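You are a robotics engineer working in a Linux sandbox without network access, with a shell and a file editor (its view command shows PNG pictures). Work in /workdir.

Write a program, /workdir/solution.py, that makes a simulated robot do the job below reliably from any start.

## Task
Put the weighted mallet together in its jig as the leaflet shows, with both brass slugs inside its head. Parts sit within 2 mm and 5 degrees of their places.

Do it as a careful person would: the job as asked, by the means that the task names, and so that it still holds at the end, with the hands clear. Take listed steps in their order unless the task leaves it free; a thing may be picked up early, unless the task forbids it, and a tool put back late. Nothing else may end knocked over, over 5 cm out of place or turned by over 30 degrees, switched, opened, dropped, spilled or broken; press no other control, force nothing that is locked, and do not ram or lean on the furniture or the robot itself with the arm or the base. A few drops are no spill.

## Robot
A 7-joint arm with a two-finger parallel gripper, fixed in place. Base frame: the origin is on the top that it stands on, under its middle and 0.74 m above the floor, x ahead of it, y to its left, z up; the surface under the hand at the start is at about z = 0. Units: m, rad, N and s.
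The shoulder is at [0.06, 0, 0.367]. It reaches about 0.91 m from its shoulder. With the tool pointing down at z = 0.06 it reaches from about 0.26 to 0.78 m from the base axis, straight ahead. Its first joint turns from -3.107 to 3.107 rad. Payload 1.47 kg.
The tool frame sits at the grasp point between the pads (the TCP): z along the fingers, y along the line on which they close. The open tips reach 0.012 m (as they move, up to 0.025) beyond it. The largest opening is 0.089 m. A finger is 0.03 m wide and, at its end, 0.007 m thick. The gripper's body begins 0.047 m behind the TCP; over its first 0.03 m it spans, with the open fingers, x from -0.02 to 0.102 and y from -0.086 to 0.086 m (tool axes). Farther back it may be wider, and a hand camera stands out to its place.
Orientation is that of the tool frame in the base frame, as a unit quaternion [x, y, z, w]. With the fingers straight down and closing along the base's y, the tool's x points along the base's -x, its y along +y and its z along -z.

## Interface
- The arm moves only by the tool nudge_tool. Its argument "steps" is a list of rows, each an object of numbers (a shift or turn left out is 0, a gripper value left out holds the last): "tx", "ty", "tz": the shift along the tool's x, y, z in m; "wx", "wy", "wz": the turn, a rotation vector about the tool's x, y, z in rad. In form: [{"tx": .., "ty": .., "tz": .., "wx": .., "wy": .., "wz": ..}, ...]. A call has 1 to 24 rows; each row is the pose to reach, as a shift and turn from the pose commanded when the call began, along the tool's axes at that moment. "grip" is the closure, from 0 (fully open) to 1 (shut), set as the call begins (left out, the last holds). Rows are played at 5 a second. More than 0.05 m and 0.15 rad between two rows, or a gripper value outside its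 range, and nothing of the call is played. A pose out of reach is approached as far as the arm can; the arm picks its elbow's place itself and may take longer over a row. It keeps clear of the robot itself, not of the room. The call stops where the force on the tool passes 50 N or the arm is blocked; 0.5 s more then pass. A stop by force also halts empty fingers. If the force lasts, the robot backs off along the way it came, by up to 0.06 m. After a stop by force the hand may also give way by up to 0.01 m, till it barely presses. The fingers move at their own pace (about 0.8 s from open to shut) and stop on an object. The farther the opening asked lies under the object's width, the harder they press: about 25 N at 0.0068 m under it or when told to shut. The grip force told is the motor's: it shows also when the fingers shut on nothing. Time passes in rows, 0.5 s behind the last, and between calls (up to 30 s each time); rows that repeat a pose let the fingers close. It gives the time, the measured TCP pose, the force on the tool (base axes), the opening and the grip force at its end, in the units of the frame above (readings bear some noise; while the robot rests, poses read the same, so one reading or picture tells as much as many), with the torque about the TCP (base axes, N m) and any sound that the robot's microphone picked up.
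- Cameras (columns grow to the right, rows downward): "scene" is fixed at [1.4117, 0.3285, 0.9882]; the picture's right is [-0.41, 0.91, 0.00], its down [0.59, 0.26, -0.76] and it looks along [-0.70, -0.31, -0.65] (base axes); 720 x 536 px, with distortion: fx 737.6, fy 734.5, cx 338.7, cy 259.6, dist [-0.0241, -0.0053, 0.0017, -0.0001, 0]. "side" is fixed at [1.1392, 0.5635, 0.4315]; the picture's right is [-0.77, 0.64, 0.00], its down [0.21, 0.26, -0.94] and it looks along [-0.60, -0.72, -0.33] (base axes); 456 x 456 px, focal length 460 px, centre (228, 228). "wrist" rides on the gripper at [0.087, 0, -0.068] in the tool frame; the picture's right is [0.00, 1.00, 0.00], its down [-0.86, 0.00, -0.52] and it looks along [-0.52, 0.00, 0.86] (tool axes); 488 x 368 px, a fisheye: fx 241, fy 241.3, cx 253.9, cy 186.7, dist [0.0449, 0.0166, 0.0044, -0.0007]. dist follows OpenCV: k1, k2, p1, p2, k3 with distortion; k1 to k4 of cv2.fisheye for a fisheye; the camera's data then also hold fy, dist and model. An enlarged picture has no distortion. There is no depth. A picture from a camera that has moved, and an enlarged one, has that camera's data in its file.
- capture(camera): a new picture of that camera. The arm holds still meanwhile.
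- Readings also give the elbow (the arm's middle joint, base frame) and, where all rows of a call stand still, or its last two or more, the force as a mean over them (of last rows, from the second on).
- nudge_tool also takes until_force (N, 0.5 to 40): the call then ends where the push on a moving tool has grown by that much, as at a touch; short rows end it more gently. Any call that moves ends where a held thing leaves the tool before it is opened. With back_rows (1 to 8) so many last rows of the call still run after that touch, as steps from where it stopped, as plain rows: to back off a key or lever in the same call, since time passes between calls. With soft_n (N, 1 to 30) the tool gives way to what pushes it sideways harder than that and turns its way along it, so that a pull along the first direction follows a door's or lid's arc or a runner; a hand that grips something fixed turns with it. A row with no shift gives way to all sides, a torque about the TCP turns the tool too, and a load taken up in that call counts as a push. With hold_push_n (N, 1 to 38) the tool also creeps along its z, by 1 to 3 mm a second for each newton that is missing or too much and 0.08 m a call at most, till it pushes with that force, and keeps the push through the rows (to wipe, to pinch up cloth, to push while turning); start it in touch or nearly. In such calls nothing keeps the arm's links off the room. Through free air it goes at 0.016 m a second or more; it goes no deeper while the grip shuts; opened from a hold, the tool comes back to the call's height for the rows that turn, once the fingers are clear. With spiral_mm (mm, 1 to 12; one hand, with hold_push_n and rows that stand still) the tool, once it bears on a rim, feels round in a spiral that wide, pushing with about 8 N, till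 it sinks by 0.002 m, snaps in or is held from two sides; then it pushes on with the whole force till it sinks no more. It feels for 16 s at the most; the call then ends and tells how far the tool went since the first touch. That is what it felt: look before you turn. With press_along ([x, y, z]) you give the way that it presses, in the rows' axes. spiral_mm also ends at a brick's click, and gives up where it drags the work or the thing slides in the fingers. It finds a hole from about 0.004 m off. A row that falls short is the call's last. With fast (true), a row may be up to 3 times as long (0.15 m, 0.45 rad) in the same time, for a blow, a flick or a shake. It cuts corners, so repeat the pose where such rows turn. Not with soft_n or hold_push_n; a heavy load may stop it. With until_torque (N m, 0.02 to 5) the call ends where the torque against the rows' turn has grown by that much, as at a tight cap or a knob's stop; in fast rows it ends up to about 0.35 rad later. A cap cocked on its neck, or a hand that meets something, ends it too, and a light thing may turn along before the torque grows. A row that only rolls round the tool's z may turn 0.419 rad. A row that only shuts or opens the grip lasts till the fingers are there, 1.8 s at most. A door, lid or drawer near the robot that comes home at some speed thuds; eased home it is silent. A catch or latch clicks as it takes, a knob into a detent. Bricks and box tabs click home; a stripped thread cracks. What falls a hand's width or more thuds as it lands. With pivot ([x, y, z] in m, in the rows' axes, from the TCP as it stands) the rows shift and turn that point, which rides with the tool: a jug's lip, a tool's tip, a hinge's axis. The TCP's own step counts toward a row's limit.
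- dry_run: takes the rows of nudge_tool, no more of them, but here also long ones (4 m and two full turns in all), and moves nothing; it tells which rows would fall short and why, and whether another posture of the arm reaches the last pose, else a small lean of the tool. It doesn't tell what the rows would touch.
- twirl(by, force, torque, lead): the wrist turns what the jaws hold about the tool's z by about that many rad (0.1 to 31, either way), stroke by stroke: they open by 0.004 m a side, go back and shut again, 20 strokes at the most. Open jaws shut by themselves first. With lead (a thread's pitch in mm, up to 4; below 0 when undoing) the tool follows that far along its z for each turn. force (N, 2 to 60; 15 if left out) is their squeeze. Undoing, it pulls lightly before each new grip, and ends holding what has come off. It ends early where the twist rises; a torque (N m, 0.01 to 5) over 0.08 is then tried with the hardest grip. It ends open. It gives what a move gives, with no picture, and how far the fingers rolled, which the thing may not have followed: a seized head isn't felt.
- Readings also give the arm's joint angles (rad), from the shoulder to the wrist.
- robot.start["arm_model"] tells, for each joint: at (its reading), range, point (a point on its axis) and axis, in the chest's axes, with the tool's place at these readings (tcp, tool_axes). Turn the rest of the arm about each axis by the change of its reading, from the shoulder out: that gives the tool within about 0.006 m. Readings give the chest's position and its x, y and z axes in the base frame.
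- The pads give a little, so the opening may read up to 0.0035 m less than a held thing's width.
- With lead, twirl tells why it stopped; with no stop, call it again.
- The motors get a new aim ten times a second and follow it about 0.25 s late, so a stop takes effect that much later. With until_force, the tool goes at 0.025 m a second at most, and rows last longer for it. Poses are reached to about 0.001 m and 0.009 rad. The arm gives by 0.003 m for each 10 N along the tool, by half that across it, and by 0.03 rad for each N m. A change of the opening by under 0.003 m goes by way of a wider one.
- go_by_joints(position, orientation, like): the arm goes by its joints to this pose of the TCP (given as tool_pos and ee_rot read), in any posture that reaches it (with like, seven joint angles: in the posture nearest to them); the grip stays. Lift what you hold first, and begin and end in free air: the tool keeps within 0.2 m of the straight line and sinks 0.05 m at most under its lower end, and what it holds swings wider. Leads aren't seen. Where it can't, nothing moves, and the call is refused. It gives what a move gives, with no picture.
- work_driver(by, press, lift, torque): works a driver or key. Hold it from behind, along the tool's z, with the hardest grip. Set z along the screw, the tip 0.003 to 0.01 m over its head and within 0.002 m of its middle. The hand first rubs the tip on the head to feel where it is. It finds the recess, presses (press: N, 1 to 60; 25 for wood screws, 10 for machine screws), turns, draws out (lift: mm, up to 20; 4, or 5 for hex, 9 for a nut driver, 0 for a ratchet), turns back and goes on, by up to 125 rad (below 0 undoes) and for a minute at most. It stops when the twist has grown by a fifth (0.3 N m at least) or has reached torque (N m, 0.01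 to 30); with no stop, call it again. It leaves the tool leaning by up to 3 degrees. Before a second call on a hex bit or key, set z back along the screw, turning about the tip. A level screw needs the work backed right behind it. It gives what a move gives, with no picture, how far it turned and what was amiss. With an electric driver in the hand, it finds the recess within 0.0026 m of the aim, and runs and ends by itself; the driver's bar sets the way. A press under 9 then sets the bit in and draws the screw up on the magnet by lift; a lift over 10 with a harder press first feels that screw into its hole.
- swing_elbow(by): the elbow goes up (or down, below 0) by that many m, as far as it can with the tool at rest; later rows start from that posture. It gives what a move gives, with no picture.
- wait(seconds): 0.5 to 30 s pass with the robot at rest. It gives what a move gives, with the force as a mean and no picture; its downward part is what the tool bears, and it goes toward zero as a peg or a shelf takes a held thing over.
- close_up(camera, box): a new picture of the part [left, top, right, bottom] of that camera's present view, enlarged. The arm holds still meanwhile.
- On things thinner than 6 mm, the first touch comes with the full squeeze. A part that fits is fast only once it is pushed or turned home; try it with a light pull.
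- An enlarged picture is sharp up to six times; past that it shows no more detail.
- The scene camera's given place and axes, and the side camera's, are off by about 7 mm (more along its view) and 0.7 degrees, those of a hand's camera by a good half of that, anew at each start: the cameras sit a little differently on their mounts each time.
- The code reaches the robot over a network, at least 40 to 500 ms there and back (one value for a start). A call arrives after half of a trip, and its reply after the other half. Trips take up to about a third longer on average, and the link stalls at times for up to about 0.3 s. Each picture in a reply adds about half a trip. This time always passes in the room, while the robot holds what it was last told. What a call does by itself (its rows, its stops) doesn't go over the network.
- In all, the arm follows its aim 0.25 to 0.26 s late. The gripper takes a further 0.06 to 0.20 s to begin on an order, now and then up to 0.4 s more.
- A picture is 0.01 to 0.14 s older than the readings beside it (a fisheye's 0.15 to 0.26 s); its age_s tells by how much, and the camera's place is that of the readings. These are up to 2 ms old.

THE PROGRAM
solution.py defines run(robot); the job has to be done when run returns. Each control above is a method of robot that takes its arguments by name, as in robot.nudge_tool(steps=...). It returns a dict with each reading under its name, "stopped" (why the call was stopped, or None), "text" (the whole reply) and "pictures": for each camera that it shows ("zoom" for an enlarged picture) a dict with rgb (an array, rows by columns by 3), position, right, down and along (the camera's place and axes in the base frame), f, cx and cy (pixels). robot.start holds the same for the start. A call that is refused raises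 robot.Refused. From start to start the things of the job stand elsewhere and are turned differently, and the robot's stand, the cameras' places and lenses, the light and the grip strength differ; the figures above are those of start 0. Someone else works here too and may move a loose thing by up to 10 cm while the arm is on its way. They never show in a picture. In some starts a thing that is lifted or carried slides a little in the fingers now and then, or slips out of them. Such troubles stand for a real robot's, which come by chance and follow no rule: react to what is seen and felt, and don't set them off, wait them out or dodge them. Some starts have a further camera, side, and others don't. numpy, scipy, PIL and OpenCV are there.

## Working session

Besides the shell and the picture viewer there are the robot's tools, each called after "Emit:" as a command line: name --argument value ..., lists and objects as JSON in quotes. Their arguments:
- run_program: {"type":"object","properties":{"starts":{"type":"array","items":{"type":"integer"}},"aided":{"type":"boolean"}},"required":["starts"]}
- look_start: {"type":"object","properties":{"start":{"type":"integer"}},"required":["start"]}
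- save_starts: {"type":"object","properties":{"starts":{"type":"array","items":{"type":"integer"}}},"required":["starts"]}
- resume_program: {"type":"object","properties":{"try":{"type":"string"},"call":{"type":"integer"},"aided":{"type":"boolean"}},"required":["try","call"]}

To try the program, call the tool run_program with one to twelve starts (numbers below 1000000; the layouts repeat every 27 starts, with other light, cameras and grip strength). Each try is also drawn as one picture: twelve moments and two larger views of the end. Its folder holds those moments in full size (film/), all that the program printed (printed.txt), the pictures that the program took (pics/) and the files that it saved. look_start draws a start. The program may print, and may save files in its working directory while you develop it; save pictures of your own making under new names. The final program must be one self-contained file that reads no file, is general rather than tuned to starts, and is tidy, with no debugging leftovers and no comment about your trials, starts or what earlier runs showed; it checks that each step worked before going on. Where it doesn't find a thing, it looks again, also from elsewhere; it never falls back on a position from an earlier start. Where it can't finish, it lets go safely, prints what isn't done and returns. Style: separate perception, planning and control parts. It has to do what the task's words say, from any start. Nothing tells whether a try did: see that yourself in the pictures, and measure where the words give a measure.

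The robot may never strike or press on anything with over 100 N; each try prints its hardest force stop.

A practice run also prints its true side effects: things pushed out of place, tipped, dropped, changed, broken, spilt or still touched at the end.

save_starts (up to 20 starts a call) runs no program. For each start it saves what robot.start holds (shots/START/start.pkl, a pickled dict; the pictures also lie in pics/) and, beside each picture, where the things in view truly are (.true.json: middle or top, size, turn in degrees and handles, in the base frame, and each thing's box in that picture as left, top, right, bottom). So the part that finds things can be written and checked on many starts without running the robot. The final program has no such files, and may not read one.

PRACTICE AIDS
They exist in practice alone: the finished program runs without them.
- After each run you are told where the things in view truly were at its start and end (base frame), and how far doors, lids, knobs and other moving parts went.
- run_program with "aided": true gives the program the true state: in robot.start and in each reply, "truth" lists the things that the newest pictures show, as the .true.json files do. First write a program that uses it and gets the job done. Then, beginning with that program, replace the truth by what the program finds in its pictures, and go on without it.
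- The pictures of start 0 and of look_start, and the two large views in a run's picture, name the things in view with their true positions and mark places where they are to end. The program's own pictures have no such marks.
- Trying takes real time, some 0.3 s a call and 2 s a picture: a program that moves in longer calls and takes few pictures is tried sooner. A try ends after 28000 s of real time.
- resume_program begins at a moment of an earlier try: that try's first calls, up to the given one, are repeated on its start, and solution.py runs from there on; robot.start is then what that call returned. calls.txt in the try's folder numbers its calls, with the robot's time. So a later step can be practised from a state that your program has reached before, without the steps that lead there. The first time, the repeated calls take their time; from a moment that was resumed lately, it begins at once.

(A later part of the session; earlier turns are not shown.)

```bash
cd /workdir && cat src/d_finding.py
```

```text
# =============================================================================
# Perception: finding the things
# =============================================================================

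ON_LEVEL = np.array([1, 1, 1e-3, 1e-3, 1e-3, 1])     # frees a resting thing to slide and to turn only


def search_level(views, marks, cell, yaws, around, radius):
    """The flat pose at which marked points best show their colours.

    marks are rows of (points on one level, colour, weight); a weight below 0 asks for another colour.
    """
    size = max(np.linalg.norm(points[:, :2], axis=1).max() for points, _, _ in marks)
    half = int(size / cell) + 2
    steps = np.arange(-int(radius / cell) - half, int(radius / cell) + half + 1) * cell
    xs, ys = np.meshgrid(around[0] + steps, around[1] + steps)
    evidence = []
    for points, colour, _ in marks:
        places = np.column_stack([xs.ravel(), ys.ravel(), np.full(xs.size, points[0, 2])])
        votes, voters = np.zeros(xs.size), np.full(xs.size, 0.2)
        for view in views:
            seen = np.flatnonzero(view.shows(places, bare=True))
            seen = seen[view.shows(places[seen])]
            if len(seen):
                votes[seen] += 2 * view.looks(places[seen], colour) - 1
                voters[seen] += 1
        evidence.append((votes / voters).reshape(xs.shape).astype(np.float32))
    too_far = np.hypot(xs - around[0], ys - around[1]) > radius
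    best = (-np.inf, None)
    for yaw in yaws:
        score = np.zeros(xs.shape, np.float32)
        for (points, _, weight), layer in zip(marks, evidence):
            kernel = np.zeros((2 * half + 1, 2 * half + 1), np.float32)
            u, v = np.round(moved(flat_pose(0, 0, 0, yaw), points)[:, :2] / cell).astype(int).T + half
            np.add.at(kernel, (v, u), weight / len(points))
            score += cv2.filter2D(layer, -1, kernel)
        score[too_far] = -np.inf
        top = np.unravel_index(score.argmax(), score.shape)
        if score[top] > best[0]:
            best = (score[top], flat_pose(xs[top], ys[top], 0, yaw))
    return best[1]


def frame_points(x0, x1, y0, y1, level, step):
    """Points along the four sides of a rectangle."""
    xs, ys = (np.linspace(a, b, int((b - a) / step) + 2) for a, b in ((x0, x1), (y0, y1)))
    return np.vstack([grid(xs, (y0, y1), [level]), grid((x0, x1), ys, [level])])


def find_jig(view):
    """The jig's pose and a score, from the pattern of its blue stops on the grey plate."""
    count, _, sizes, centres = cv2.connectedComponentsWithStats((view.mask('blue') > 0.6).astype(np.uint8))
    largest = [k for k in np.argsort(-sizes[:, 4]) if k and sizes[k, 4] > 12][:25]
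    if len(largest) < 2:
        return None, 0.0
    blobs = view.on_level(centres[largest], 0.018)[:, :2]
    pattern = np.vstack([grid((-0.029, 0.029), (-0.0625, 0.0625)), [(0.237, 0)]])
    blue = np.array([box.pose[:3, 3] + Z * box.half[2] for box in STOPS.boxes + STOPS.boxes[-1:] * 3])
    grey = grid(np.linspace(0.06, 0.2, 5), (-0.06, 0, 0.06), [JIG_TOP])
    bench = frame_points(-0.08, 0.29, -0.11, 0.11, 0, 0.05)
    best = (None, 0.0)
    for a, b in itertools.permutations(blobs, 2):
        for p, q in itertools.combinations(pattern, 2):
            if abs(np.linalg.norm(b - a) - np.linalg.norm(q - p)) < 0.015:
                pose = flat_pose(0, 0, 0, np.arctan2(*(b - a)[::-1]) - np.arctan2(*(q - p)[::-1]))
                pose[:2, 3] = (a + b) / 2 - pose[:2, :2] @ (p + q) / 2
                score = np.prod([np.mean(view.looks(moved(pose, points), colour) * view.shows(moved(pose, points)))
                                 for points, colour in ((blue, 'blue'), (grey, 'grey'), (bench, 'bench'))])
                if score > best[1] and np.linalg.norm(pose[:2, 3] - SHOULDER[:2]) < FARTHEST:
                    best = (pose, score)
    if best[0] is None:
        return best
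    fit = fit_outline(STOPS, best[0], [view], 0.02 * ON_LEVEL * (1, 1, 1, 1, 1, 5), reach=0.008)
    return fit.pose, best[1] * fit.support


def find_leaflet(views, jig):
    """The fit of the leaflet: a white board that leans back, with bench before it."""
    marks = []
    for up in (0.01, 0.1, 0.2, 0.29):
        marks.append((moved(BOARD_POSE, grid(np.linspace(-0.195, 0.195, 14), [up], [0])), 'paper', 1))
        marks.append((moved(BOARD_POSE, grid((-0.235, 0.235), [up], [0])), 'paper', -0.5))
    marks.append((moved(BOARD_POSE, grid(np.linspace(-0.19, 0.19, 14), [0.335], [0])), 'paper', -1))
    marks.append((grid(np.linspace(-0.19, 0.19, 14), [-0.12], [0]), 'bench', 2))
    fit = Fit(search_level(views, marks, 0.0125, np.arange(0, 360, 5) * DEG, jig[:3, 3], 0.6))
    for reach in (0.025, 0.012):
        fit = fit_outline(LEAFLET, fit.pose, views, 0.02 * ON_LEVEL * (1, 1, 1, 1, 1, 4), reach=reach)
    return fit


def find_wall(views, leaflet):
    """The foot of the wooden wall behind the leaflet, as a pose with y into the wall; or None."""
    along = np.linspace(-0.9, 0.9, 37)
    marks = np.vstack([grid(along, [-0.03], [0]), grid(along, [0], (0.02, 0.07))])
    poses = np.array([leaflet @ flat_pose(0, back, 0, yaw * DEG)
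                      for back in np.arange(0.09, 0.33, 0.012) for yaw in np.arange(-24, 25, 1.5)])
    points = (marks @ poses[:, :3, :3].swapaxes(1, 2) + poses[:, None, :3, 3]).reshape(-1, 3)
    total = np.zeros(len(poses))
    for view in views:
        seen = view.shows(points, LEAFLET.boxes_at(leaflet))
        bench, wood = ((view.looks(points, colour) * seen).reshape(len(poses), -1) for colour in ('bench', 'maple'))
        total += (bench[:, :len(along)] * wood[:, len(along):].reshape(len(poses), len(along), 2).min(2)).sum(1)
    return poses[total.argmax()] if total.max() > 3 else None


@dataclass
class Blob:
    """A patch of one colour in a view."""
    mask: np.ndarray
    place: np.ndarray       # on the bench
    area: float             # across the line of sight


def colour_in(view, shape):
    """The colour that a shape has in a view; small as it is in a wide one, brass pales."""
    return 'yellowish' if shape is SLUG and not view.is_enlarged else shape.colour


def unexplained(view, shape, world, but=()):
    """The pixels that have the shape's colour and belong to nothing known."""
    mask = (view.mask(colour_in(view, shape)) > 0.55).astype(np.uint8)
    known = [thing for thing in world.things(but) if thing.shape.colour in (shape.colour, 'maple')]
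    mask[view.silhouette([box.grown(thing.doubt + 0.001).corners() for thing in known for box in thing.boxes()
                          if view.shows(box.pose[:3, 3], border=-150, bare=True)[0]])] = 0
    return cv2.morphologyEx(mask, cv2.MORPH_OPEN, np.ones((3, 3), np.uint8))


def blobs_in(view, shape, world, but=(), least=0.25):
    """The unexplained patches of about the shape's size, or down to the least share of its smallest face."""
    _, labels, sizes, centres = cv2.connectedComponentsWithStats(unexplained(view, shape, world, but), connectivity=4)
    faces, found = np.prod(shape.size) / shape.size, []
    for k in np.flatnonzero(sizes[1:, 4] > 10) + 1:
        place = view.on_level(centres[k], shape.size.min() / 2)[0]
        area = sizes[k, 4] * (np.linalg.norm(place - view.eye) / view.focal[0]) ** 2
        if (least * faces.min() < area < 1.8 * np.linalg.norm(faces) and world.is_workplace(place)
                and view.shows(place, world.backdrop())[0]):
            found.append(Blob(ndimage.binary_fill_holes(labels == k), place, area))
    return found


def overlap(view, shape, pose, blob, blinds=None):
    """Shared area over joint area of a blob and a shape's silhouette, leaving out what is hidden."""
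    drawn = view.silhouette([moved(pose, shape.corners[piece]) for piece in shape.pieces])
    extra = np.argwhere(drawn & ~blob.mask)[:, ::-1]
    missed = len(extra)
    if missed and blinds is not None:
        some = extra[::max(missed // 200, 1)]
        missed *= 0.3 + 0.7 * np.mean(view.shows(view.on_level(some, pose[2, 3]), blinds, border=-1))
    return np.count_nonzero(drawn & blob.mask) / (np.count_nonzero(blob.mask) + missed)


def match_blob(view, shape, blob, world, but=()):
    """The resting pose of the shape that suits a blob best, and a score from 0 to 1."""
    pixels = np.argwhere(blob.mask)[:, ::-1]
    blinds, options = world.blinds(but), []
    for number, rest in enumerate(shape.rests):
        level = world.floor_under(blob.place) - shape.lowest(pose_of(rotation=rest))
        points = view.on_level(pixels[::max(len(pixels) // 400, 1)], level)[:, :2].astype(np.float32)
        middle, _, angle = cv2.minAreaRect(points)
        yaws = angle + np.arange(0, 360 if shape is HANDLE else 180, 90 if shape.size.max() > 0.1 else 15)
        poses = [flat_pose(*middle, level, yaw * DEG) @ pose_of(rotation=rest)
                 for yaw in ([0] if shape.is_round and not number else yaws)]
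        poses.sort(key=lambda pose: -overlap(view, shape, pose, blob))
        if shape is CORE:
            poses[1] = nudged(poses[0], np.r_[0, 0, 0, Z * np.pi / 2])
        for pose in poses[:2 if shape in (CORE, HANDLE) else 1]:
            if overlap(view, shape, pose, blob, blinds) > 0.35:
                fit = fit_resting(shape, pose, [view], 0.008, blinds)
                score = 0.75 * overlap(view, shape, fit.pose, blob, blinds) + 0.25 * fit.support
                options.append((fit.pose, score - 0.03 * (number > 0)))
    return max(options, key=lambda option: option[1], default=(None, 0.0))


def fit_resting(shape, guess, views, reach, blinds):
    """Fits a thing that rests on its support."""
    spin = 1e-3 if shape.is_round and abs(guess[2, 2]) > 0.7 else 15
    return fit_outline(shape, guess, views, 0.02 * ON_LEVEL * (1, 1, 1, 1, 1, spin), blinds=blinds, reach=reach)


def stands_free(view, place, radius, world):
    """Whether there is bench or jig round a place, as there is round a part of this job."""
    ring = circle(radius + 0.03, 0) + np.r_[place[:2], 0]
    ring = ring[view.shows(ring, world.blinds())]
    on_jig = np.array([world.floor_under(point) > 0 for point in ring])
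    return len(ring) > 4 and np.mean((view.looks(ring, 'bench') > 0.5) | on_jig) > 0.55


def spot_rack(view, world):
    """A rough pose of the rack, a grey bar under something like a dowel; or None."""
    top = grid(np.linspace(-0.078, 0.078, 9), (-0.015, 0.015), [0.011])
    around = frame_points(-0.105, 0.105, -0.044, 0.044, 0, 0.035)
    frames = np.array([flat_pose(0, 0, 0.011, yaw) @ pose_of(-slot[:3, 3] * X)
                       for yaw in np.arange(0, 360, 6) * DEG for slot in RACK_SLOTS[:2]])
    offsets = np.vstack([top, around]) @ frames[:, :3, :3].swapaxes(1, 2) + frames[:, None, :3, 3]
    best, highest = None, 0.4
    for blob in blobs_in(view, DOWEL, world):
        foot = view.on_level(np.argwhere(blob.mask)[:, ::-1].mean(0), 0.042)[0] * (1, 1, 0)
        points = (offsets + foot).reshape(-1, 3)
        seen = view.shows(points, world.backdrop() + world.fixtures()).reshape(len(frames), -1)
        grey, wood, bench = (view.looks(points, colour).reshape(seen.shape) for colour in ('grey', 'maple', 'bench'))
        values = np.c_[np.maximum(grey, 0.7 * wood)[:, :len(top)], bench[:, len(top):]]
        values = np.where(seen, values, 0.55)
        scores = values[:, :len(top)].mean(1) ** 2 * values[:, len(top):].mean(1)
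        if scores.max() > highest:
            best, highest = shifted(frames[scores.argmax()], foot), scores.max()
    return best


def presence(view, shape, pose, blinds):
    """The share of a thing's visible part that has its colour, and the share of it that is visible."""
    points = moved(pose, shape.inside)
    seen = view.shows(points, blinds)
    return (np.mean(view.looks(points[seen], colour_in(view, shape)) > 0.4) if seen.any() else 0.0), seen.mean()


def solve_mount(sightings, jig):
    """The error of the hand camera's mount and the jig's pose, from fits of the jig in several views.

    A sighting holds the camera's given pose, the pose that was taken for it, and the fit.
    """
    seen, weights = [], []
    for _, taken, fit in sightings:
        swing = np.block([[np.eye(3), np.cross(np.eye(3), taken[:3, 3] - fit.pose[:3, 3])], [np.zeros((3, 3)), np.eye(3)]])
        noise = swing @ np.diag([3e-4] * 3 + [1e-3] * 3) ** 2 @ swing.T
        covariance = np.linalg.inv(fit.information + np.eye(6)) + noise
        seen.append(inverse(taken) @ fit.pose)
        weights.append(np.linalg.cholesky(np.linalg.inv(covariance)).T)

    def poses(values):
        return nudged(np.eye(4), values[:6]), nudged(jig, np.r_[values[6:8], -jig[2, 3], 0, 0, values[8]])

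    def misses(values):
        mount, place = poses(values)
        return np.concatenate([weight @ twist_to(place, given @ mount @ local)
                               for (given, _, _), local, weight in zip(sightings, seen, weights)]
                              + [values[:6] / ([0.005] * 3 + [0.008] * 3)])

    solution = least_squares(misses, np.zeros(9), x_scale=1e-3, loss='soft_l1', f_scale=2)
    spread = np.sqrt(np.diag(np.linalg.inv(solution.jac.T @ solution.jac)))
    return *poses(solution.x), np.linalg.norm(spread[6:8])


def fit_held(shape, guess, axes, views, spread, blinds):
    """Fits a part that lies between the pads; axes are the tool's."""
    spreads = np.array([spread, 0.0008, spread, 0.01, 20 * spread, 0.01])
    return fit_outline(shape, guess, views, spreads, axes, blinds, reach=0.002 + 1.5 * spread)


def fit_seated(shape, seat, views, world):
    """The pose of the part that sits at this seat in the jig, or None if there is none or it isn't home."""
    blinds = world.blinds()
    if shape is SLUG:
        return seat if is_slug_flush(seat, views[0], world) else None
    spread = {DOWEL: (0.0005, 0.0005, 0.01, 0.02, 0.02, 1e-4),
              HANDLE: (0.002, 0.002, 0.0003, 0.003, 0.003, 0.03)}.get(shape, (0.002, 0.002, 0.005, 0.04, 0.04, 0.03))
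    fit = fit_outline(shape, seat, views, np.array(spread), blinds=blinds, reach=0.004)
    is_plain = fit.count > 15 and fit.support > 0.6 and presence(views[0], shape, fit.pose, blinds)[0] > 0.6
    return fit.pose if is_plain and is_home(shape, fit.pose, seat) else None


def is_slug_flush(seat, view, world):
    """Whether there is brass in the core's hole and none beside it, as there would be if it stood out."""
    dowels = [box.grown(0.001) for thing in world.built if thing.shape is DOWEL for box in thing.boxes()]
    top = moved(seat, np.vstack([circle(radius, 0.0115) for radius in (0.003, 0.006)]))
    beside = moved(seat, circle(0.012, 0.0125, 48))
    top, beside = (view.looks(points, 'brass')[view.shows(points, dowels)] for points in (top, beside))
    return len(top) > 8 and np.mean(top > 0.4) > 0.7 and np.sum(beside > 0.5) < 5


def is_home(shape, pose, seat):
    """Whether a part sits at its seat. Its neighbours hold each part sideways, all but the handle's far end."""
    miss = inverse(seat) @ shape.nearest_turn(pose, seat)
    limits = {HANDLE: (0.0019, 0.0015, 0.002), DOWEL: (0.002, 0.002, 0.0025)}.get(shape, (0.0024, 0.0024, 0.0018))
    return bool(np.all(np.abs(miss[:3, 3]) < limits)) and gap(np.eye(4), miss)[1] < 4 * DEG


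class Evidence:
    """What a view shows of a part whose pose is not known: where its colour is, and rays that must meet it."""

    def __init__(self, view, shape, place, radius, world):
        self.view, self.shape, self.blinds = view, shape, world.blinds()
        own = ndimage.binary_fill_holes(view.mask(colour_in(view, shape)) > 0.45)
        self.away = ndimage.distance_transform_edt(~own) * np.linalg.norm(place - view.eye) / view.focal[0]
        pixels = np.argwhere(unexplained(view, shape, world))[:, ::-1]
        rays = view.rays(pixels[::len(pixels) // 600 + 1]) if len(pixels) else np.empty((0, 3))
        nearest = view.eye + rays * (rays @ (place - view.eye))[:, None]
        keep = np.linalg.norm(nearest - place, axis=1) < radius
        keep[keep] = ~hidden(view.eye, nearest[keep], world.backdrop())
        self.rays = rays[keep][::keep.sum() // 60 + 1]

    def misfit(self, poses, points):
        """For each pose: how far the part's points stray from its colour, plus how far the rays pass it by."""
        view, flat = self.view, points.reshape(-1, 3)
        u, v = np.round(view.project(flat)).astype(int).T
        stray = np.minimum(self.away[np.clip(v, 0, view.height - 1), np.clip(u, 0, view.width - 1)], 0.006)
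        stray[stray > 0] *= np.where(view.shows(flat[stray > 0], self.blinds), 1, 0.05)
        passing = np.full((len(poses), len(self.rays)), 0.008)
        for box in self.shape.boxes:
            frames = poses @ box.pose
            way = np.abs(self.rays @ frames[:, :3, :3])
            moment = np.abs(np.cross((frames[:, None, :3, 3] - view.eye), self.rays) @ frames[:, :3, :3])
            extent = np.roll(way, 1, 2) * np.roll(box.half, 2) + np.roll(way, 2, 2) * np.roll(box.half, 1)
            passing = np.minimum(passing, ((moment - extent) / np.sqrt(1.0001 - way ** 2)).max(2) - box.rounding)
        return stray.reshape(len(poses), -1).mean(1) + np.maximum(passing, 0).sum(1) / max(len(self.rays), 1)


def seek_poses(shape, starts, evidence, spread, axes=np.eye(3), solids=()):
    """The few poses that suit the evidence best, found by ever smaller random steps from the best starts."""
    random = np.random.default_rng(0)
    corners = shape.corners[np.concatenate(shape.pieces)]
    marks = np.vstack([points[random.permutation(len(points))[:28]] for points in (corners, shape.inside)])

    def misfit(poses):
        points = marks @ poses[:, :3, :3].swapaxes(1, 2) + poses[:, None, :3, 3]
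        depth = np.min([points[..., 2]] + [box.distance(points) for box in solids], axis=0)
        return np.mean([view.misfit(poses, points) for view in evidence], 0) + np.maximum(-depth, 0).mean(1)

    poses = starts[np.argsort(misfit(starts))[:20]]
    for scale in np.geomspace(1, 0.05, 18):
        steps = random.normal(size=(len(poses), 16, 6)) * spread * scale
        steps[:, 0] = 0
        options = scattered(np.repeat(poses, 16, 0), steps.reshape(-1, 6), axes)
        misfits = misfit(options).reshape(len(poses), 16)
        poses = options[misfits.argmin(1) + 16 * np.arange(len(poses))]
    distinct = []
    for pose in poses[np.argsort(misfits.min(1))]:
        if all(np.any(np.array(gap(shape.nearest_turn(pose, other), other)) > (0.004, 0.15)) for other in distinct):
            distinct.append(pose)
    return distinct[:4]


def refit_held(shape, guess, axes, views, world):
    """Fits a part that may have slid and turned a good way between the pads."""
    spread = np.array([0.004, 0, 0.004, 0, 0.15, 0])
    starts = scattered(np.tile(guess, (600, 1, 1)), np.random.default_rng(0).normal(size=(600, 6)) * 2 * spread, axes)
    evidence = [Evidence(view, shape, guess[:3, 3], shape.size.max() / 2 + 0.02, world) for view in views]
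    return max((fit_held(shape, pose, axes, views, 0.002, world.blinds())
                for pose in seek_poses(shape, starts, evidence, spread, axes)), key=lambda fit: fit.support)


def fit_fallen(shape, place, views, world):
    """Fits a part that lies near the place, however tilted and on whatever, to views from several sides."""
    radius, blinds, random = shape.size.max() / 2 + 0.04, world.blinds(), np.random.default_rng(0)
    evidence = [Evidence(view, shape, place, radius, world) for view in views]
    sights = [(seen.view.eye, unit(np.median(seen.rays, 0))) for seen in evidence if len(seen.rays) > 8]
    if len(sights) < 2:
        return Fit(pose_of(place))
    across = [np.eye(3) - np.outer(ray, ray) for _, ray in sights]
    middle = np.linalg.solve(sum(across) + 0.01 * np.eye(3),
                             sum(part @ eye for part, (eye, _) in zip(across, sights)) + 0.01 * place)
    spread = np.r_[np.full(3, 0.002 + 0.03 * shape.size.max()), np.full(3, 0.25)]
    starts = np.array([pose_of(middle, turn(Z * yaw) @ rest) for yaw in np.arange(0, 360, 3) * DEG for rest in shape.rests])
    starts = np.concatenate([scattered(starts, random.normal(size=(len(starts), 6)) * spread * (1, 1, 1, tilt, tilt, 0))
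                             for tilt in (0, 0, 0.5, 0.5, 1, 1, 2, 2, 3)])
    solids = [box for box in blinds if box.distance(middle) < radius]
    poses = seek_poses(shape, starts, evidence, spread, solids=solids)
    if shape is CORE:
        poses.append(poses[0] @ flat_pose(0, 0, 0, np.pi / 2))
    fit = max((fit_outline(shape, pose, views, 2 * spread, blinds=blinds, reach=0.005) for pose in poses),
              key=lambda option: option.support * min(option.count / 60, 1))
    if shape.is_round:
        axis = fit.pose[:3, 2]
        level = unit(np.cross(Z + 1e-6 * X, axis))
        fit.pose = pose_of(fit.pose[:3, 3], np.column_stack([np.cross(level, axis), level, axis]))
    flat = pose_of(fit.pose[:3, 3], swing_between(fit.pose[:3, :3] @ upmost_axis(fit.pose), Z) @ fit.pose[:3, :3])
    flat = shifted(flat, Z * (world.floor_under(flat[:3, 3]) - shape.lowest(flat)))
    is_flat = np.all(np.array(gap(flat, fit.pose)) < (0.002, 0.02 + 0.002 / shape.size.max()))
    return fit_resting(shape, flat, views, 0.002, blinds) if is_flat else fit
```

```bash
cd /workdir && cat src/e_eyes.py src/f_kinematics.py
```

```text
# =============================================================================
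# Perception: using the cameras and keeping the world up to date
# =============================================================================

class Eyes:
    """Takes pictures and enters what they show into the world. It never moves the arm."""

    def __init__(self, robot, arm, kinematics, world):
        self.robot, self.arm, self.kinematics, self.world = robot, arm, kinematics, world
        self.mount, self.mount_doubt = np.eye(4), 0.012
        self.sightings = []
        self.tints = {}
        self.first = {camera: self._view(camera, picture) for camera, picture in robot.start['pictures'].items()}
        self.overviews = list(self.first.values())

    # ---- pictures

    def _view(self, camera, picture, is_enlarged=False):
        """A view from a picture. A camera's first few wide pictures tell its colour cast."""
        given = self.arm.pose @ CAMERA_MOUNT
        _, centres, radii = self.kinematics.link_balls(self.arm.joints)
        blinds = STAND + [Box(pose_of(centre), np.zeros(3), 0.85 * radius) for centre, radius in zip(centres[0], radii)]
        blinds += [box.at(self.arm.pose) for box in hand_blinds(self.arm.opening)]
        if camera == 'wrist':
            view = View(picture, given @ self.mount @ inverse(given), blinds, self.mount_doubt)
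        else:
            view = View(picture, np.eye(4), [box.grown(0.01) for box in blinds], 0.025)
        if not is_enlarged and len(self.tints.setdefault(camera, [])) < 5:
            self.tints[camera].append(view.bench_tint())
        view.camera, view.is_enlarged = camera, is_enlarged
        view.balance(np.median(self.tints[camera], 0))
        return view

    def wide(self, camera='wrist'):
        return self._view(camera, self.robot.capture(camera=camera)['pictures'][camera])

    def corrected(self, view):
        """A wide view of the hand's camera, set right by what is now known of its mount."""
        view.pose, view.doubt = view.given_pose @ self.mount, self.mount_doubt
        return view

    def close(self, points, camera='wrist', margin=0.008):
        """An enlarged view of these points, or None if they are outside the camera's picture."""
        lens = copy.copy(self.first[camera])
        if camera == 'wrist':
            lens.pose = self.arm.pose @ CAMERA_MOUNT @ self.mount
        size = np.array([lens.width, lens.height])
        pixels = lens.project(points)
        low, high = np.clip(pixels.min(0), 0, size), np.clip(pixels.max(0), 0, size)
        if np.any(high - low < 1):
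            return None
        half = np.max(high - low) / 2 + margin * lens.focal[0] / np.linalg.norm(points.mean(0) - lens.eye)
        half = np.minimum(max(half, 36), size / 2)
        middle = np.clip((low + high) / 2, half, size - half)
        box = [int(value) for value in np.r_[middle - half, middle + half]]
        return self._view(camera, self.robot.close_up(camera=camera, box=box)['pictures']['zoom'], is_enlarged=True)

    # ---- the jig and its surroundings

    def spot_jig(self, views):
        pose, score = max((find_jig(view) for view in views), key=lambda found: found[1])
        if score > 0.3:
            self.world.jig = pose
        return score > 0.3

    def spot_backdrop(self, views):
        """Enters wall and leaflet; tells whether the leaflet's outline was plain to see."""
        near = [view for view in views if view.doubt < 0.01]
        fit = find_leaflet(near if len(near) > 2 else views, self.world.jig)
        is_plain = fit.count > 60 and fit.support > 0.4
        if is_plain or self.world.leaflet is None:
            self.world.leaflet = fit.pose
            self.world.wall = find_wall(views, fit.pose) if is_plain else None
        return is_plain

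    def sight_jig(self, wide):
        """Measures the jig from the present pose, and from all such views the hand camera's mount."""
        guess = self.world.jig
        if not self.sightings:
            found, score = find_jig(wide)
            guess = found if score > 0.3 else guess
        corners = moved(guess, STOPS.corners)
        views = [wide] + list(filter(None, [self.close(corners[:-8], margin=0.02)]))
        blinds = self.world.backdrop() + [box for thing in self.world.things() for box in thing.boxes()]
        guess = fit_resting(STOPS, guess, views, 0.004 + self.mount_doubt, blinds).pose
        fit = fit_outline(STOPS, guess, views, [0.02] * 3 + [0.05] * 3, blinds=blinds, reach=0.004)
        if fit.count < 80 or fit.support < 0.5:
            return False
        self.sightings.append((wide.given_pose, wide.pose, fit))
        self.mount, self.world.jig, doubt = solve_mount(self.sightings, self.world.jig)
        self.mount_doubt = min(2.5 * doubt, 0.012)
        return True

    def is_bench(self, points):
        """At which of these points the overviews showed bench."""
        return sum((2 * view.looks(points, 'bench') - 1) * view.shows(points, self.world.backdrop())
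                   for view in self.overviews) > 0

    def bench_points(self):
        """Points just over the bench and the jig, all over the part of it where the job's things may lie."""
        steps = np.arange(-0.88, 0.89, 0.04)
        points = np.array([point for point in grid(steps, steps, [0]) + SHOULDER * (1, 1, 0)
                           if self.world.is_workplace(point)])
        is_bench = self.is_bench(points)
        is_near = np.linalg.norm(points[:, None] - points[is_bench], axis=2).min(1) < 0.06
        points = points[is_near] + Z * 0.016
        return points[np.min([box.distance(points) for box in STAND + self.world.backdrop()], axis=0) > 0.02]

    # ---- the loose things

    def scan(self, view):
        """Checks the known things against a wide view, and enters those that it newly shows."""
        world = self.world
        for thing in filter(None, [world.rack] + world.loose):
            if view.camera == 'wrist' and not self._is_still_there(thing, view):
                world.forget(thing)
        wanted = [shape for shape in (CHEEK, CORE, HANDLE, SLUG, DOWEL)
                  if world.missing(shape) and not (world.fallen and world.fallen.shape is shape)]
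        if DOWEL in wanted:
            self._enter_dowels(view)
        for shape in wanted:
            if shape is not DOWEL:
                self._enter_parts(shape, view)

    def _is_still_there(self, thing, view):
        """Whether the view leaves a thing standing, if not quite where it was; it is moved if it shows it better."""
        distance = np.linalg.norm(thing.position - view.eye)
        blinds, doubt = self.world.blinds(but=[thing]), view.doubt + 0.006 * distance
        share, seen = presence(view, thing.shape, thing.pose, blinds)
        if thing.shape.size.min() * view.focal[0] / distance < 9 or seen < 0.4:
            return True
        if share > 0.8 and (doubt > thing.doubt or len(self.world.companions(thing)) > 1):
            return True
        fit = fit_resting(thing.shape, thing.pose, [view], 0.005 + thing.doubt + view.doubt, blinds)
        if presence(view, thing.shape, fit.pose, blinds)[0] < 0.6:
            return False
        if fit.support > 0.5 and thing is not self.world.rack:
            thing.pose, thing.doubt = fit.pose, doubt
        return True

    def _enter_dowels(self, view):
        """Finds the rack if need be, and the dowels that stand in it."""
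        world = self.world
        pose = world.rack.pose if world.rack else spot_rack(view, world)
        if pose is None or not view.shows(pose[:3, 3], world.backdrop())[0]:
            return
        rack = world.rack or Thing(RACK, pose, 0.01)
        slots = [slot for slot in RACK_SLOTS if not any(gap(pose @ slot, thing.pose)[0] < 0.02 for thing in world.loose)]
        if world.rack and not any(presence(view, DOWEL, pose @ slot, rack.boxes())[0] > 0.3 for slot in slots):
            return
        close = self.close(moved(pose, np.vstack([RACK.corners, RACK.corners + Z * 0.04])), view.camera, 0.02)
        if close is None:
            return
        dowels = [box for slot in RACK_SLOTS for box in DOWEL.boxes_at(pose @ slot)]
        fit = fit_resting(RACK, pose, [close], 0.012, world.blinds(but=[rack]) + dowels)
        if fit.count < 20 or fit.support < 0.35:
            return
        rack.pose, rack.doubt = fit.pose, view.doubt + 0.006 * np.linalg.norm(rack.position - view.eye)
        for slot in slots:
            blinds = world.blinds(but=[rack]) + rack.boxes()
            fit = fit_resting(DOWEL, rack.pose @ slot, [close], 0.006, blinds)
            share, seen = presence(close, DOWEL, fit.pose, blinds)
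            if share > 0.7 and seen > 0.4 and gap(fit.pose, rack.pose @ slot)[0] < 0.008 and world.missing(DOWEL):
                world.rack = rack
                world.loose.append(Thing(DOWEL, fit.pose, rack.doubt))

    def _enter_parts(self, shape, view):
        world, radius = self.world, shape.size.max() / 2
        blobs = [blob for blob in blobs_in(view, shape, world) if stands_free(view, blob.place, radius, world)]
        for blob in sorted(blobs, key=lambda blob: np.linalg.norm(blob.place - view.eye))[:6]:
            if not world.missing(shape):
                break
            if np.count_nonzero(blob.mask) > 400 and match_blob(view, shape, blob, world)[1] < 0.45:
                continue
            outline = np.argwhere(blob.mask & ~ndimage.binary_erosion(blob.mask))[:, ::-1]
            close = self.close(view.on_level(outline, blob.place[2]), view.camera, 0.015)
            pose, score = self._best_match(shape, close, blob.place)
            if score > 0.72:
                world.loose.append(Thing(shape, pose, view.doubt + 0.004 * np.linalg.norm(blob.place - view.eye)))

    def _best_match(self, shape, view, place, but=()):
        blobs = [] if view is None else blobs_in(view, shape, self.world, but)
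        return max((match_blob(view, shape, blob, self.world, but) for blob in blobs
                    if np.linalg.norm((blob.place - place)[:2]) < 0.015 + shape.size.max() / 3),
                   key=lambda match: match[1], default=(None, 0.0))

    def measure(self, thing, wide):
        """Takes a loose part's exact pose from close by; tells whether that worked."""
        shape, blinds = thing.shape, self.world.blinds(but=[thing])
        close = self.close(moved(thing.pose, shape.corners), margin=0.012)
        if close is None:
            return False
        views = [close, wide] if shape.size.max() > 0.1 else [close]
        fit = fit_resting(shape, thing.pose, views, 0.004 + thing.doubt, blinds)
        if fit.support < 0.7 and not self.world.is_racked(thing):
            pose, score = self._best_match(shape, views[-1], thing.position, but=[thing])
            if score > 0.6:
                fit = max(fit, fit_resting(shape, pose, views, 0.004, blinds), key=lambda option: option.support)
        if fit.count < 20 or fit.support < 0.5 or presence(close, shape, fit.pose, blinds)[0] < 0.7:
            share, seen = presence(close, shape, thing.pose, blinds)
            return thing.doubt <= self.mount_doubt and (share > 0.85 or seen < 0.2)
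        by = fit.pose[:3, 3] - thing.position
        for other in self.world.companions(thing):
            other.pose, other.doubt = shifted(other.pose, by), min(other.doubt, 0.002)
        thing.pose, thing.doubt = fit.pose, self.mount_doubt
        return True

    def suspects(self, shape, wide):
        """The places at which a wide view shows something of the shape's colour that is not known."""
        blobs = blobs_in(wide, shape, self.world, least=0.15)
        return [blob.place for blob in sorted(blobs, key=lambda blob: -blob.area)
                if stands_free(wide, blob.place, shape.size.max() / 2, self.world)]

    def around(self, shape, place):
        """An enlarged view of all that a part lying about this place can cover."""
        reach = shape.size.max() / 2 + 0.02
        return self.close(place + np.vstack([circle(reach, 0), circle(reach, 0.05)]))

    def fallen(self, shape, place, views):
        """The part that lies about this place, however tilted; or None."""
        fit = fit_fallen(shape, place, views, self.world)
        shares, seen = np.array([presence(view, shape, fit.pose, self.world.blinds()) for view in views]).T
        if fit.count < 50 or fit.support < 0.55 or shares @ seen < 0.7 * seen.sum():
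            return None
        return Thing(shape, fit.pose, self.mount_doubt)

    # ---- parts in the hand and in the jig

    def _views_of(self, shape, pose):
        close = self.close(moved(pose, shape.corners), margin=0.012)
        return [] if close is None else [close, self.wide()] if shape.size.max() > 0.1 else [close]

    def held(self, shape, in_hand, mates=()):
        """The pose in the tool's frame of the part that is held about so, or None if it isn't to be made out.

        The mates, built parts that it is to join, are measured anew in the same pictures.
        """
        tool, world = self.arm.pose, self.world
        views = self._views_of(shape, tool @ in_hand)
        if not views:
            return None
        fit = fit_held(shape, tool @ in_hand, tool[:3, :3], views, 0.002, world.blinds())
        if fit.support < (0.6 if shape is SLUG else 0.8):
            fit = max(fit, refit_held(shape, tool @ in_hand, tool[:3, :3], views, world),
                      key=lambda option: option.support - 0.08 * (option is not fit))
        if fit.count < 20 or fit.support < 0.45:
            return None
        cover = [box.grown(0.001) for box in shape.boxes_at(fit.pose)]
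        for mate in mates:
            found = fit_outline(mate.shape, mate.pose, views, 0.001 * ON_LEVEL, blinds=world.blinds(but=[mate]) + cover,
                                reach=0.003)
            if found.count > 15 and found.support > 0.65:
                mate.pose = found.pose
        return inverse(tool) @ fit.pose

    def seated(self, shape, seat):
        """The pose of the part that sits at this seat in the jig, or None if there is none or it isn't home."""
        views = self._views_of(shape, seat)
        return fit_seated(shape, seat, views, self.world) if views else None
# =============================================================================
# Planning: the arm's kinematics and the room that it needs
# =============================================================================

TOOL_DOWN = np.diag([-1.0, 1.0, -1.0])
JOINT_WEIGHTS = np.array([0.6, 0.6, 0.4, 0.4, 0.2, 0.2, 0.1])      # about how far a radian moves the hand
JOINT_MARGIN = 0.2
CRUISE_MARGIN = 0.011


class Kinematics:
    """Works on many postures at once: joints are arrays of n by 7, poses of n by 4 by 4."""

    def __init__(self, start):
        model, chest = start['arm_model'], np.array(start['chest position'])
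        self.known = np.array(model['at'])
        self.low, self.high = np.array(model['range']).T
        self.points, self.axes = np.array(model['point']) + chest, unit(model['axis'])
        self.skews = np.array([np.cross(np.eye(3), axis) for axis in self.axes])
        self.tool = pose_of(model['tcp'] + chest, Rotation.from_matrix(np.transpose(model['tool_axes'])).as_matrix())

    def forward(self, joints):
        """The tool's poses, and a point on each joint's axis with that axis."""
        change = np.atleast_2d(joints) - self.known
        count = len(change)
        rotation, shift = np.tile(np.eye(3), (count, 1, 1)), np.zeros((count, 3))
        points, axes = np.empty((2, count, 7, 3))
        sines, versines = np.sin(change)[..., None, None], 1 - np.cos(change)[..., None, None]
        for k, skew in enumerate(self.skews):
            points[:, k], axes[:, k] = rotation @ self.points[k] + shift, rotation @ self.axes[k]
            rotation = rotation @ (np.eye(3) + sines[:, k] * skew + versines[:, k] * (skew @ skew))
            shift = points[:, k] - rotation @ self.points[k]
        tools = np.tile(np.eye(4), (count, 1, 1))
        tools[:, :3, :3], tools[:, :3, 3] = rotation @ self.tool[:3, :3], rotation @ self.tool[:3, 3] + shift
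        return tools, points, axes

    def _jacobians(self, joints):
        tools, points, axes = self.forward(joints)
        return tools, np.concatenate([np.cross(axes, tools[:, None, :3, 3] - points), 0.3 * axes], 2).swapaxes(1, 2)

    def solve(self, goals, seeds, rounds=14, wrap=False):
        """Postures near the seeds for these poses of the tool, and which of them get there."""
        joints = np.array(seeds, float)
        for _ in range(rounds):
            tools, jacobians = self._jacobians(joints)
            left = goals[..., :3, :3] @ tools[:, :3, :3].swapaxes(1, 2)
            axis = (left - left.swapaxes(1, 2))[:, [2, 0, 1], [1, 2, 0]] / 2
            angle = np.arctan2(np.linalg.norm(axis, axis=1), (np.trace(left, axis1=1, axis2=2) - 1) / 2)
            error = np.c_[goals[..., :3, 3] - tools[:, :3, 3], 0.3 * unit(axis) * angle[:, None]]
            damped = jacobians @ jacobians.swapaxes(1, 2) + 2e-4 * np.eye(6)
            step = (jacobians.swapaxes(1, 2) @ np.linalg.solve(damped, error[..., None]))[..., 0]
            joints += step * np.minimum(1, 0.5 / (np.abs(step).max(1, keepdims=True) + 1e-9))
            if wrap:
                joints[:, 6] = (joints[:, 6] + np.pi) % (2 * np.pi) - np.pi
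            joints = np.clip(joints, self.low + JOINT_MARGIN, self.high - JOINT_MARGIN)
        return joints, np.linalg.norm(error, axis=1) < 0.0007

    def postures(self, goals):
        """Postures with the elbow up for each pose of the tool: the pose's number and the joints."""
        variants = np.array([(0, 0), (0.4, 0), (-0.4, 0), (0.9, -0.7), (-0.9, 0.7), (0, 1.6), (0, -1.6)])
        numbers = np.repeat(np.arange(len(goals)), 2 * len(variants))
        swivel, forearm = np.tile(variants, (2 * len(goals), 1)).T
        wrist = goals[numbers, :3, 3] - 0.247 * goals[numbers, :3, 2] - SHOULDER
        far = np.clip((np.hypot(wrist[:, 0], wrist[:, 1]) - 0.3) / 0.4, 0, 1)
        seeds = np.column_stack([np.arctan2(wrist[:, 1], wrist[:, 0]) - 0.7 * swivel, 1.2 * far - 0.2, swivel,
                                 2.6 - 1.7 * far, forearm, np.full(len(far), 0.9), np.zeros(len(far))])
        across = self.forward(seeds)[0][:, :3, :2].swapaxes(1, 2) @ goals[numbers, :3, :1]
        roll = np.arctan2(across[:, 1, 0], across[:, 0, 0])
        other_end = np.tile(np.repeat([False, True], len(variants)), len(goals))
        seeds[:, 6] = np.where(other_end, -2.5 * np.sign(roll), roll)
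        useful = ~other_end | (np.abs(roll) > 2)
        joints, reached = self.solve(goals[numbers[useful]], seeds[useful], rounds=24)
        return numbers[useful][reached], joints[reached]

    def strain(self, joints):
        """How awkward the postures are: near a joint's limit, near a dead point or twisted."""
        spare = np.minimum(joints - self.low, self.high - joints)
        weakest = np.linalg.svd(self._jacobians(joints)[1], compute_uv=False)[:, -1]
        return (3 * np.maximum(0.45 - spare, 0).sum(1) + 15 * np.maximum(0.09 - weakest, 0)
                + 0.15 * np.abs(joints[:, [2, 4]]).sum(1))

    def link_balls(self, joints):
        """The tool's poses, and the centres and radii of balls that cover the arm."""
        tools, points, axes = self.forward(joints)
        shoulder, upper, elbow, wrist, flange = (points[:, k] for k in (1, 2, 3, 5, 6))
        knee, knuckle = wrist - 0.22 * axes[:, 4], flange - 0.097 * axes[:, 6]
        balls = [(shoulder + 0.7 * (upper - shoulder), 0.075), (upper, 0.08), (elbow, 0.085),
                 ((elbow + knee) / 2, 0.07), (knee, 0.06), (wrist + 0.67 * (knee - wrist), 0.06),
                 (wrist + 0.33 * (knee - wrist), 0.07), (wrist, 0.075), (knuckle, 0.06),
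                 ((knuckle + flange) / 2, 0.055), (flange, 0.05)]
        return tools, np.stack([centre for centre, _ in balls], 1), np.array([radius for _, radius in balls])


def finger_balls(opening):
    """Rows of (x, y, z, radius) in the tool's frame that cover the fingers."""
    half, tip, share = opening / 2, tip_reach(opening), opening / FULL_OPENING
    knuckle = np.array([0, 0.047 + 0.025 * share, -0.045 - 0.022 * share])
    root = np.array([0, half + 0.008, tip - 0.045])
    finger = balls_of(
        (grid(np.linspace(-0.0115, 0.0115, 5), [half + 0.0035], tip - np.linspace(0.0035, 0.0335, 4)), 0.0035),
        (grid((-PAD_HALF_WIDTH, PAD_HALF_WIDTH), (half, half + PAD_THICKNESS), [tip]), 0),
        (grid([0], [half + 0.007], tip - np.array([0.016, 0.026, 0.036])), 0.0075),
        (np.linspace(root, knuckle, 4), 0.014))
    return np.vstack([finger, finger * (1, -1, 1, 1)])


def balls_of(*groups):
    return np.vstack([np.c_[centres, np.full(len(centres), radius)] for centres, radius in groups])


BODY_BALLS = balls_of(
    (grid([0], (-0.035, -0.012, 0.012, 0.035), [-0.067]), 0.024), (grid([0], (-0.045, 0.045), [-0.08]), 0.023),
    (grid([0], (-0.016, 0.016), (-0.1, -0.135)), 0.042), (grid([-0.04], [0], (-0.095, -0.118)), 0.025),
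    ([(0.086, 0, -0.07)], 0.027), ([(0.07, 0, -0.095), (0.05, 0, -0.117)], 0.017))


def hand_balls(opening):
    return np.vstack([finger_balls(opening), BODY_BALLS])


def part_balls(shape, pose):
    """Rows of (x, y, z, radius) that fill a part at this pose."""
    groups = []
    for box in shape.boxes_at(pose):
        half = box.half + box.rounding
        radius = half.min()
        steps = [np.linspace(radius - h, h - radius, min(int(np.ceil(h / radius)), 6)) for h in half]
        groups.append((moved(box.pose, grid(*steps)), radius))
    return balls_of(*groups)


class Room:
    """Boxes that the robot has to keep clear of."""

    def __init__(self, boxes, cruise_level=0.0):
        self.boxes, self.cruise_floor = boxes, cruise_level - CRUISE_MARGIN
        self.bounds = np.array([(box.corners().min(0) - 0.02, box.corners().max(0) + 0.02) for box in boxes])

    @staticmethod
    def of(world, but=()):
        return Room([box.grown(0.002) for box in STAND] + [box.grown(0.001) for box in world.fixtures()]
                    + [box.grown(world.backdrop_doubt) for box in world.backdrop()]
                    + [box.widened(min(thing.doubt, 0.004)) for thing in world.things(but) for box in thing.boxes()],
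                    world.cruise_level)

    def clearance(self, centres, radii, floor=0.0):
        """For each of n sets of m balls: how far, up to 0.02 m, it is from all boxes and from the floor."""
        room = np.minimum(centres[..., 2] - floor - radii, 0.02)
        radii = np.broadcast_to(radii, room.shape)
        lows, highs = (centres - radii[..., None]).min(0), (centres + radii[..., None]).max(0)
        near = np.all((lows < self.bounds[:, 1:]) & (highs > self.bounds[:, :1]), axis=2)
        for k in np.flatnonzero(near.any(1)):
            some = near[k]
            room[:, some] = np.minimum(room[:, some], self.boxes[k].distance(centres[:, some]) - radii[:, some])
        return room.min(1)

    def for_hand(self, tools, balls, floor=0.0):
        centres = balls[:, :3] @ tools[:, :3, :3].swapaxes(1, 2) + tools[:, None, :3, 3]
        return self.clearance(centres, balls[:, 3], floor)

    def for_arm(self, kinematics, joints):
        return self.clearance(*kinematics.link_balls(joints)[1:], floor=0.005) - 0.003

    def for_cruise(self, kinematics, joints, balls):
        tools, centres, radii = kinematics.link_balls(joints)
        return np.minimum(self.for_hand(tools, balls, self.cruise_floor),
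                          self.clearance(centres, radii, 0.015)) - CRUISE_MARGIN
```

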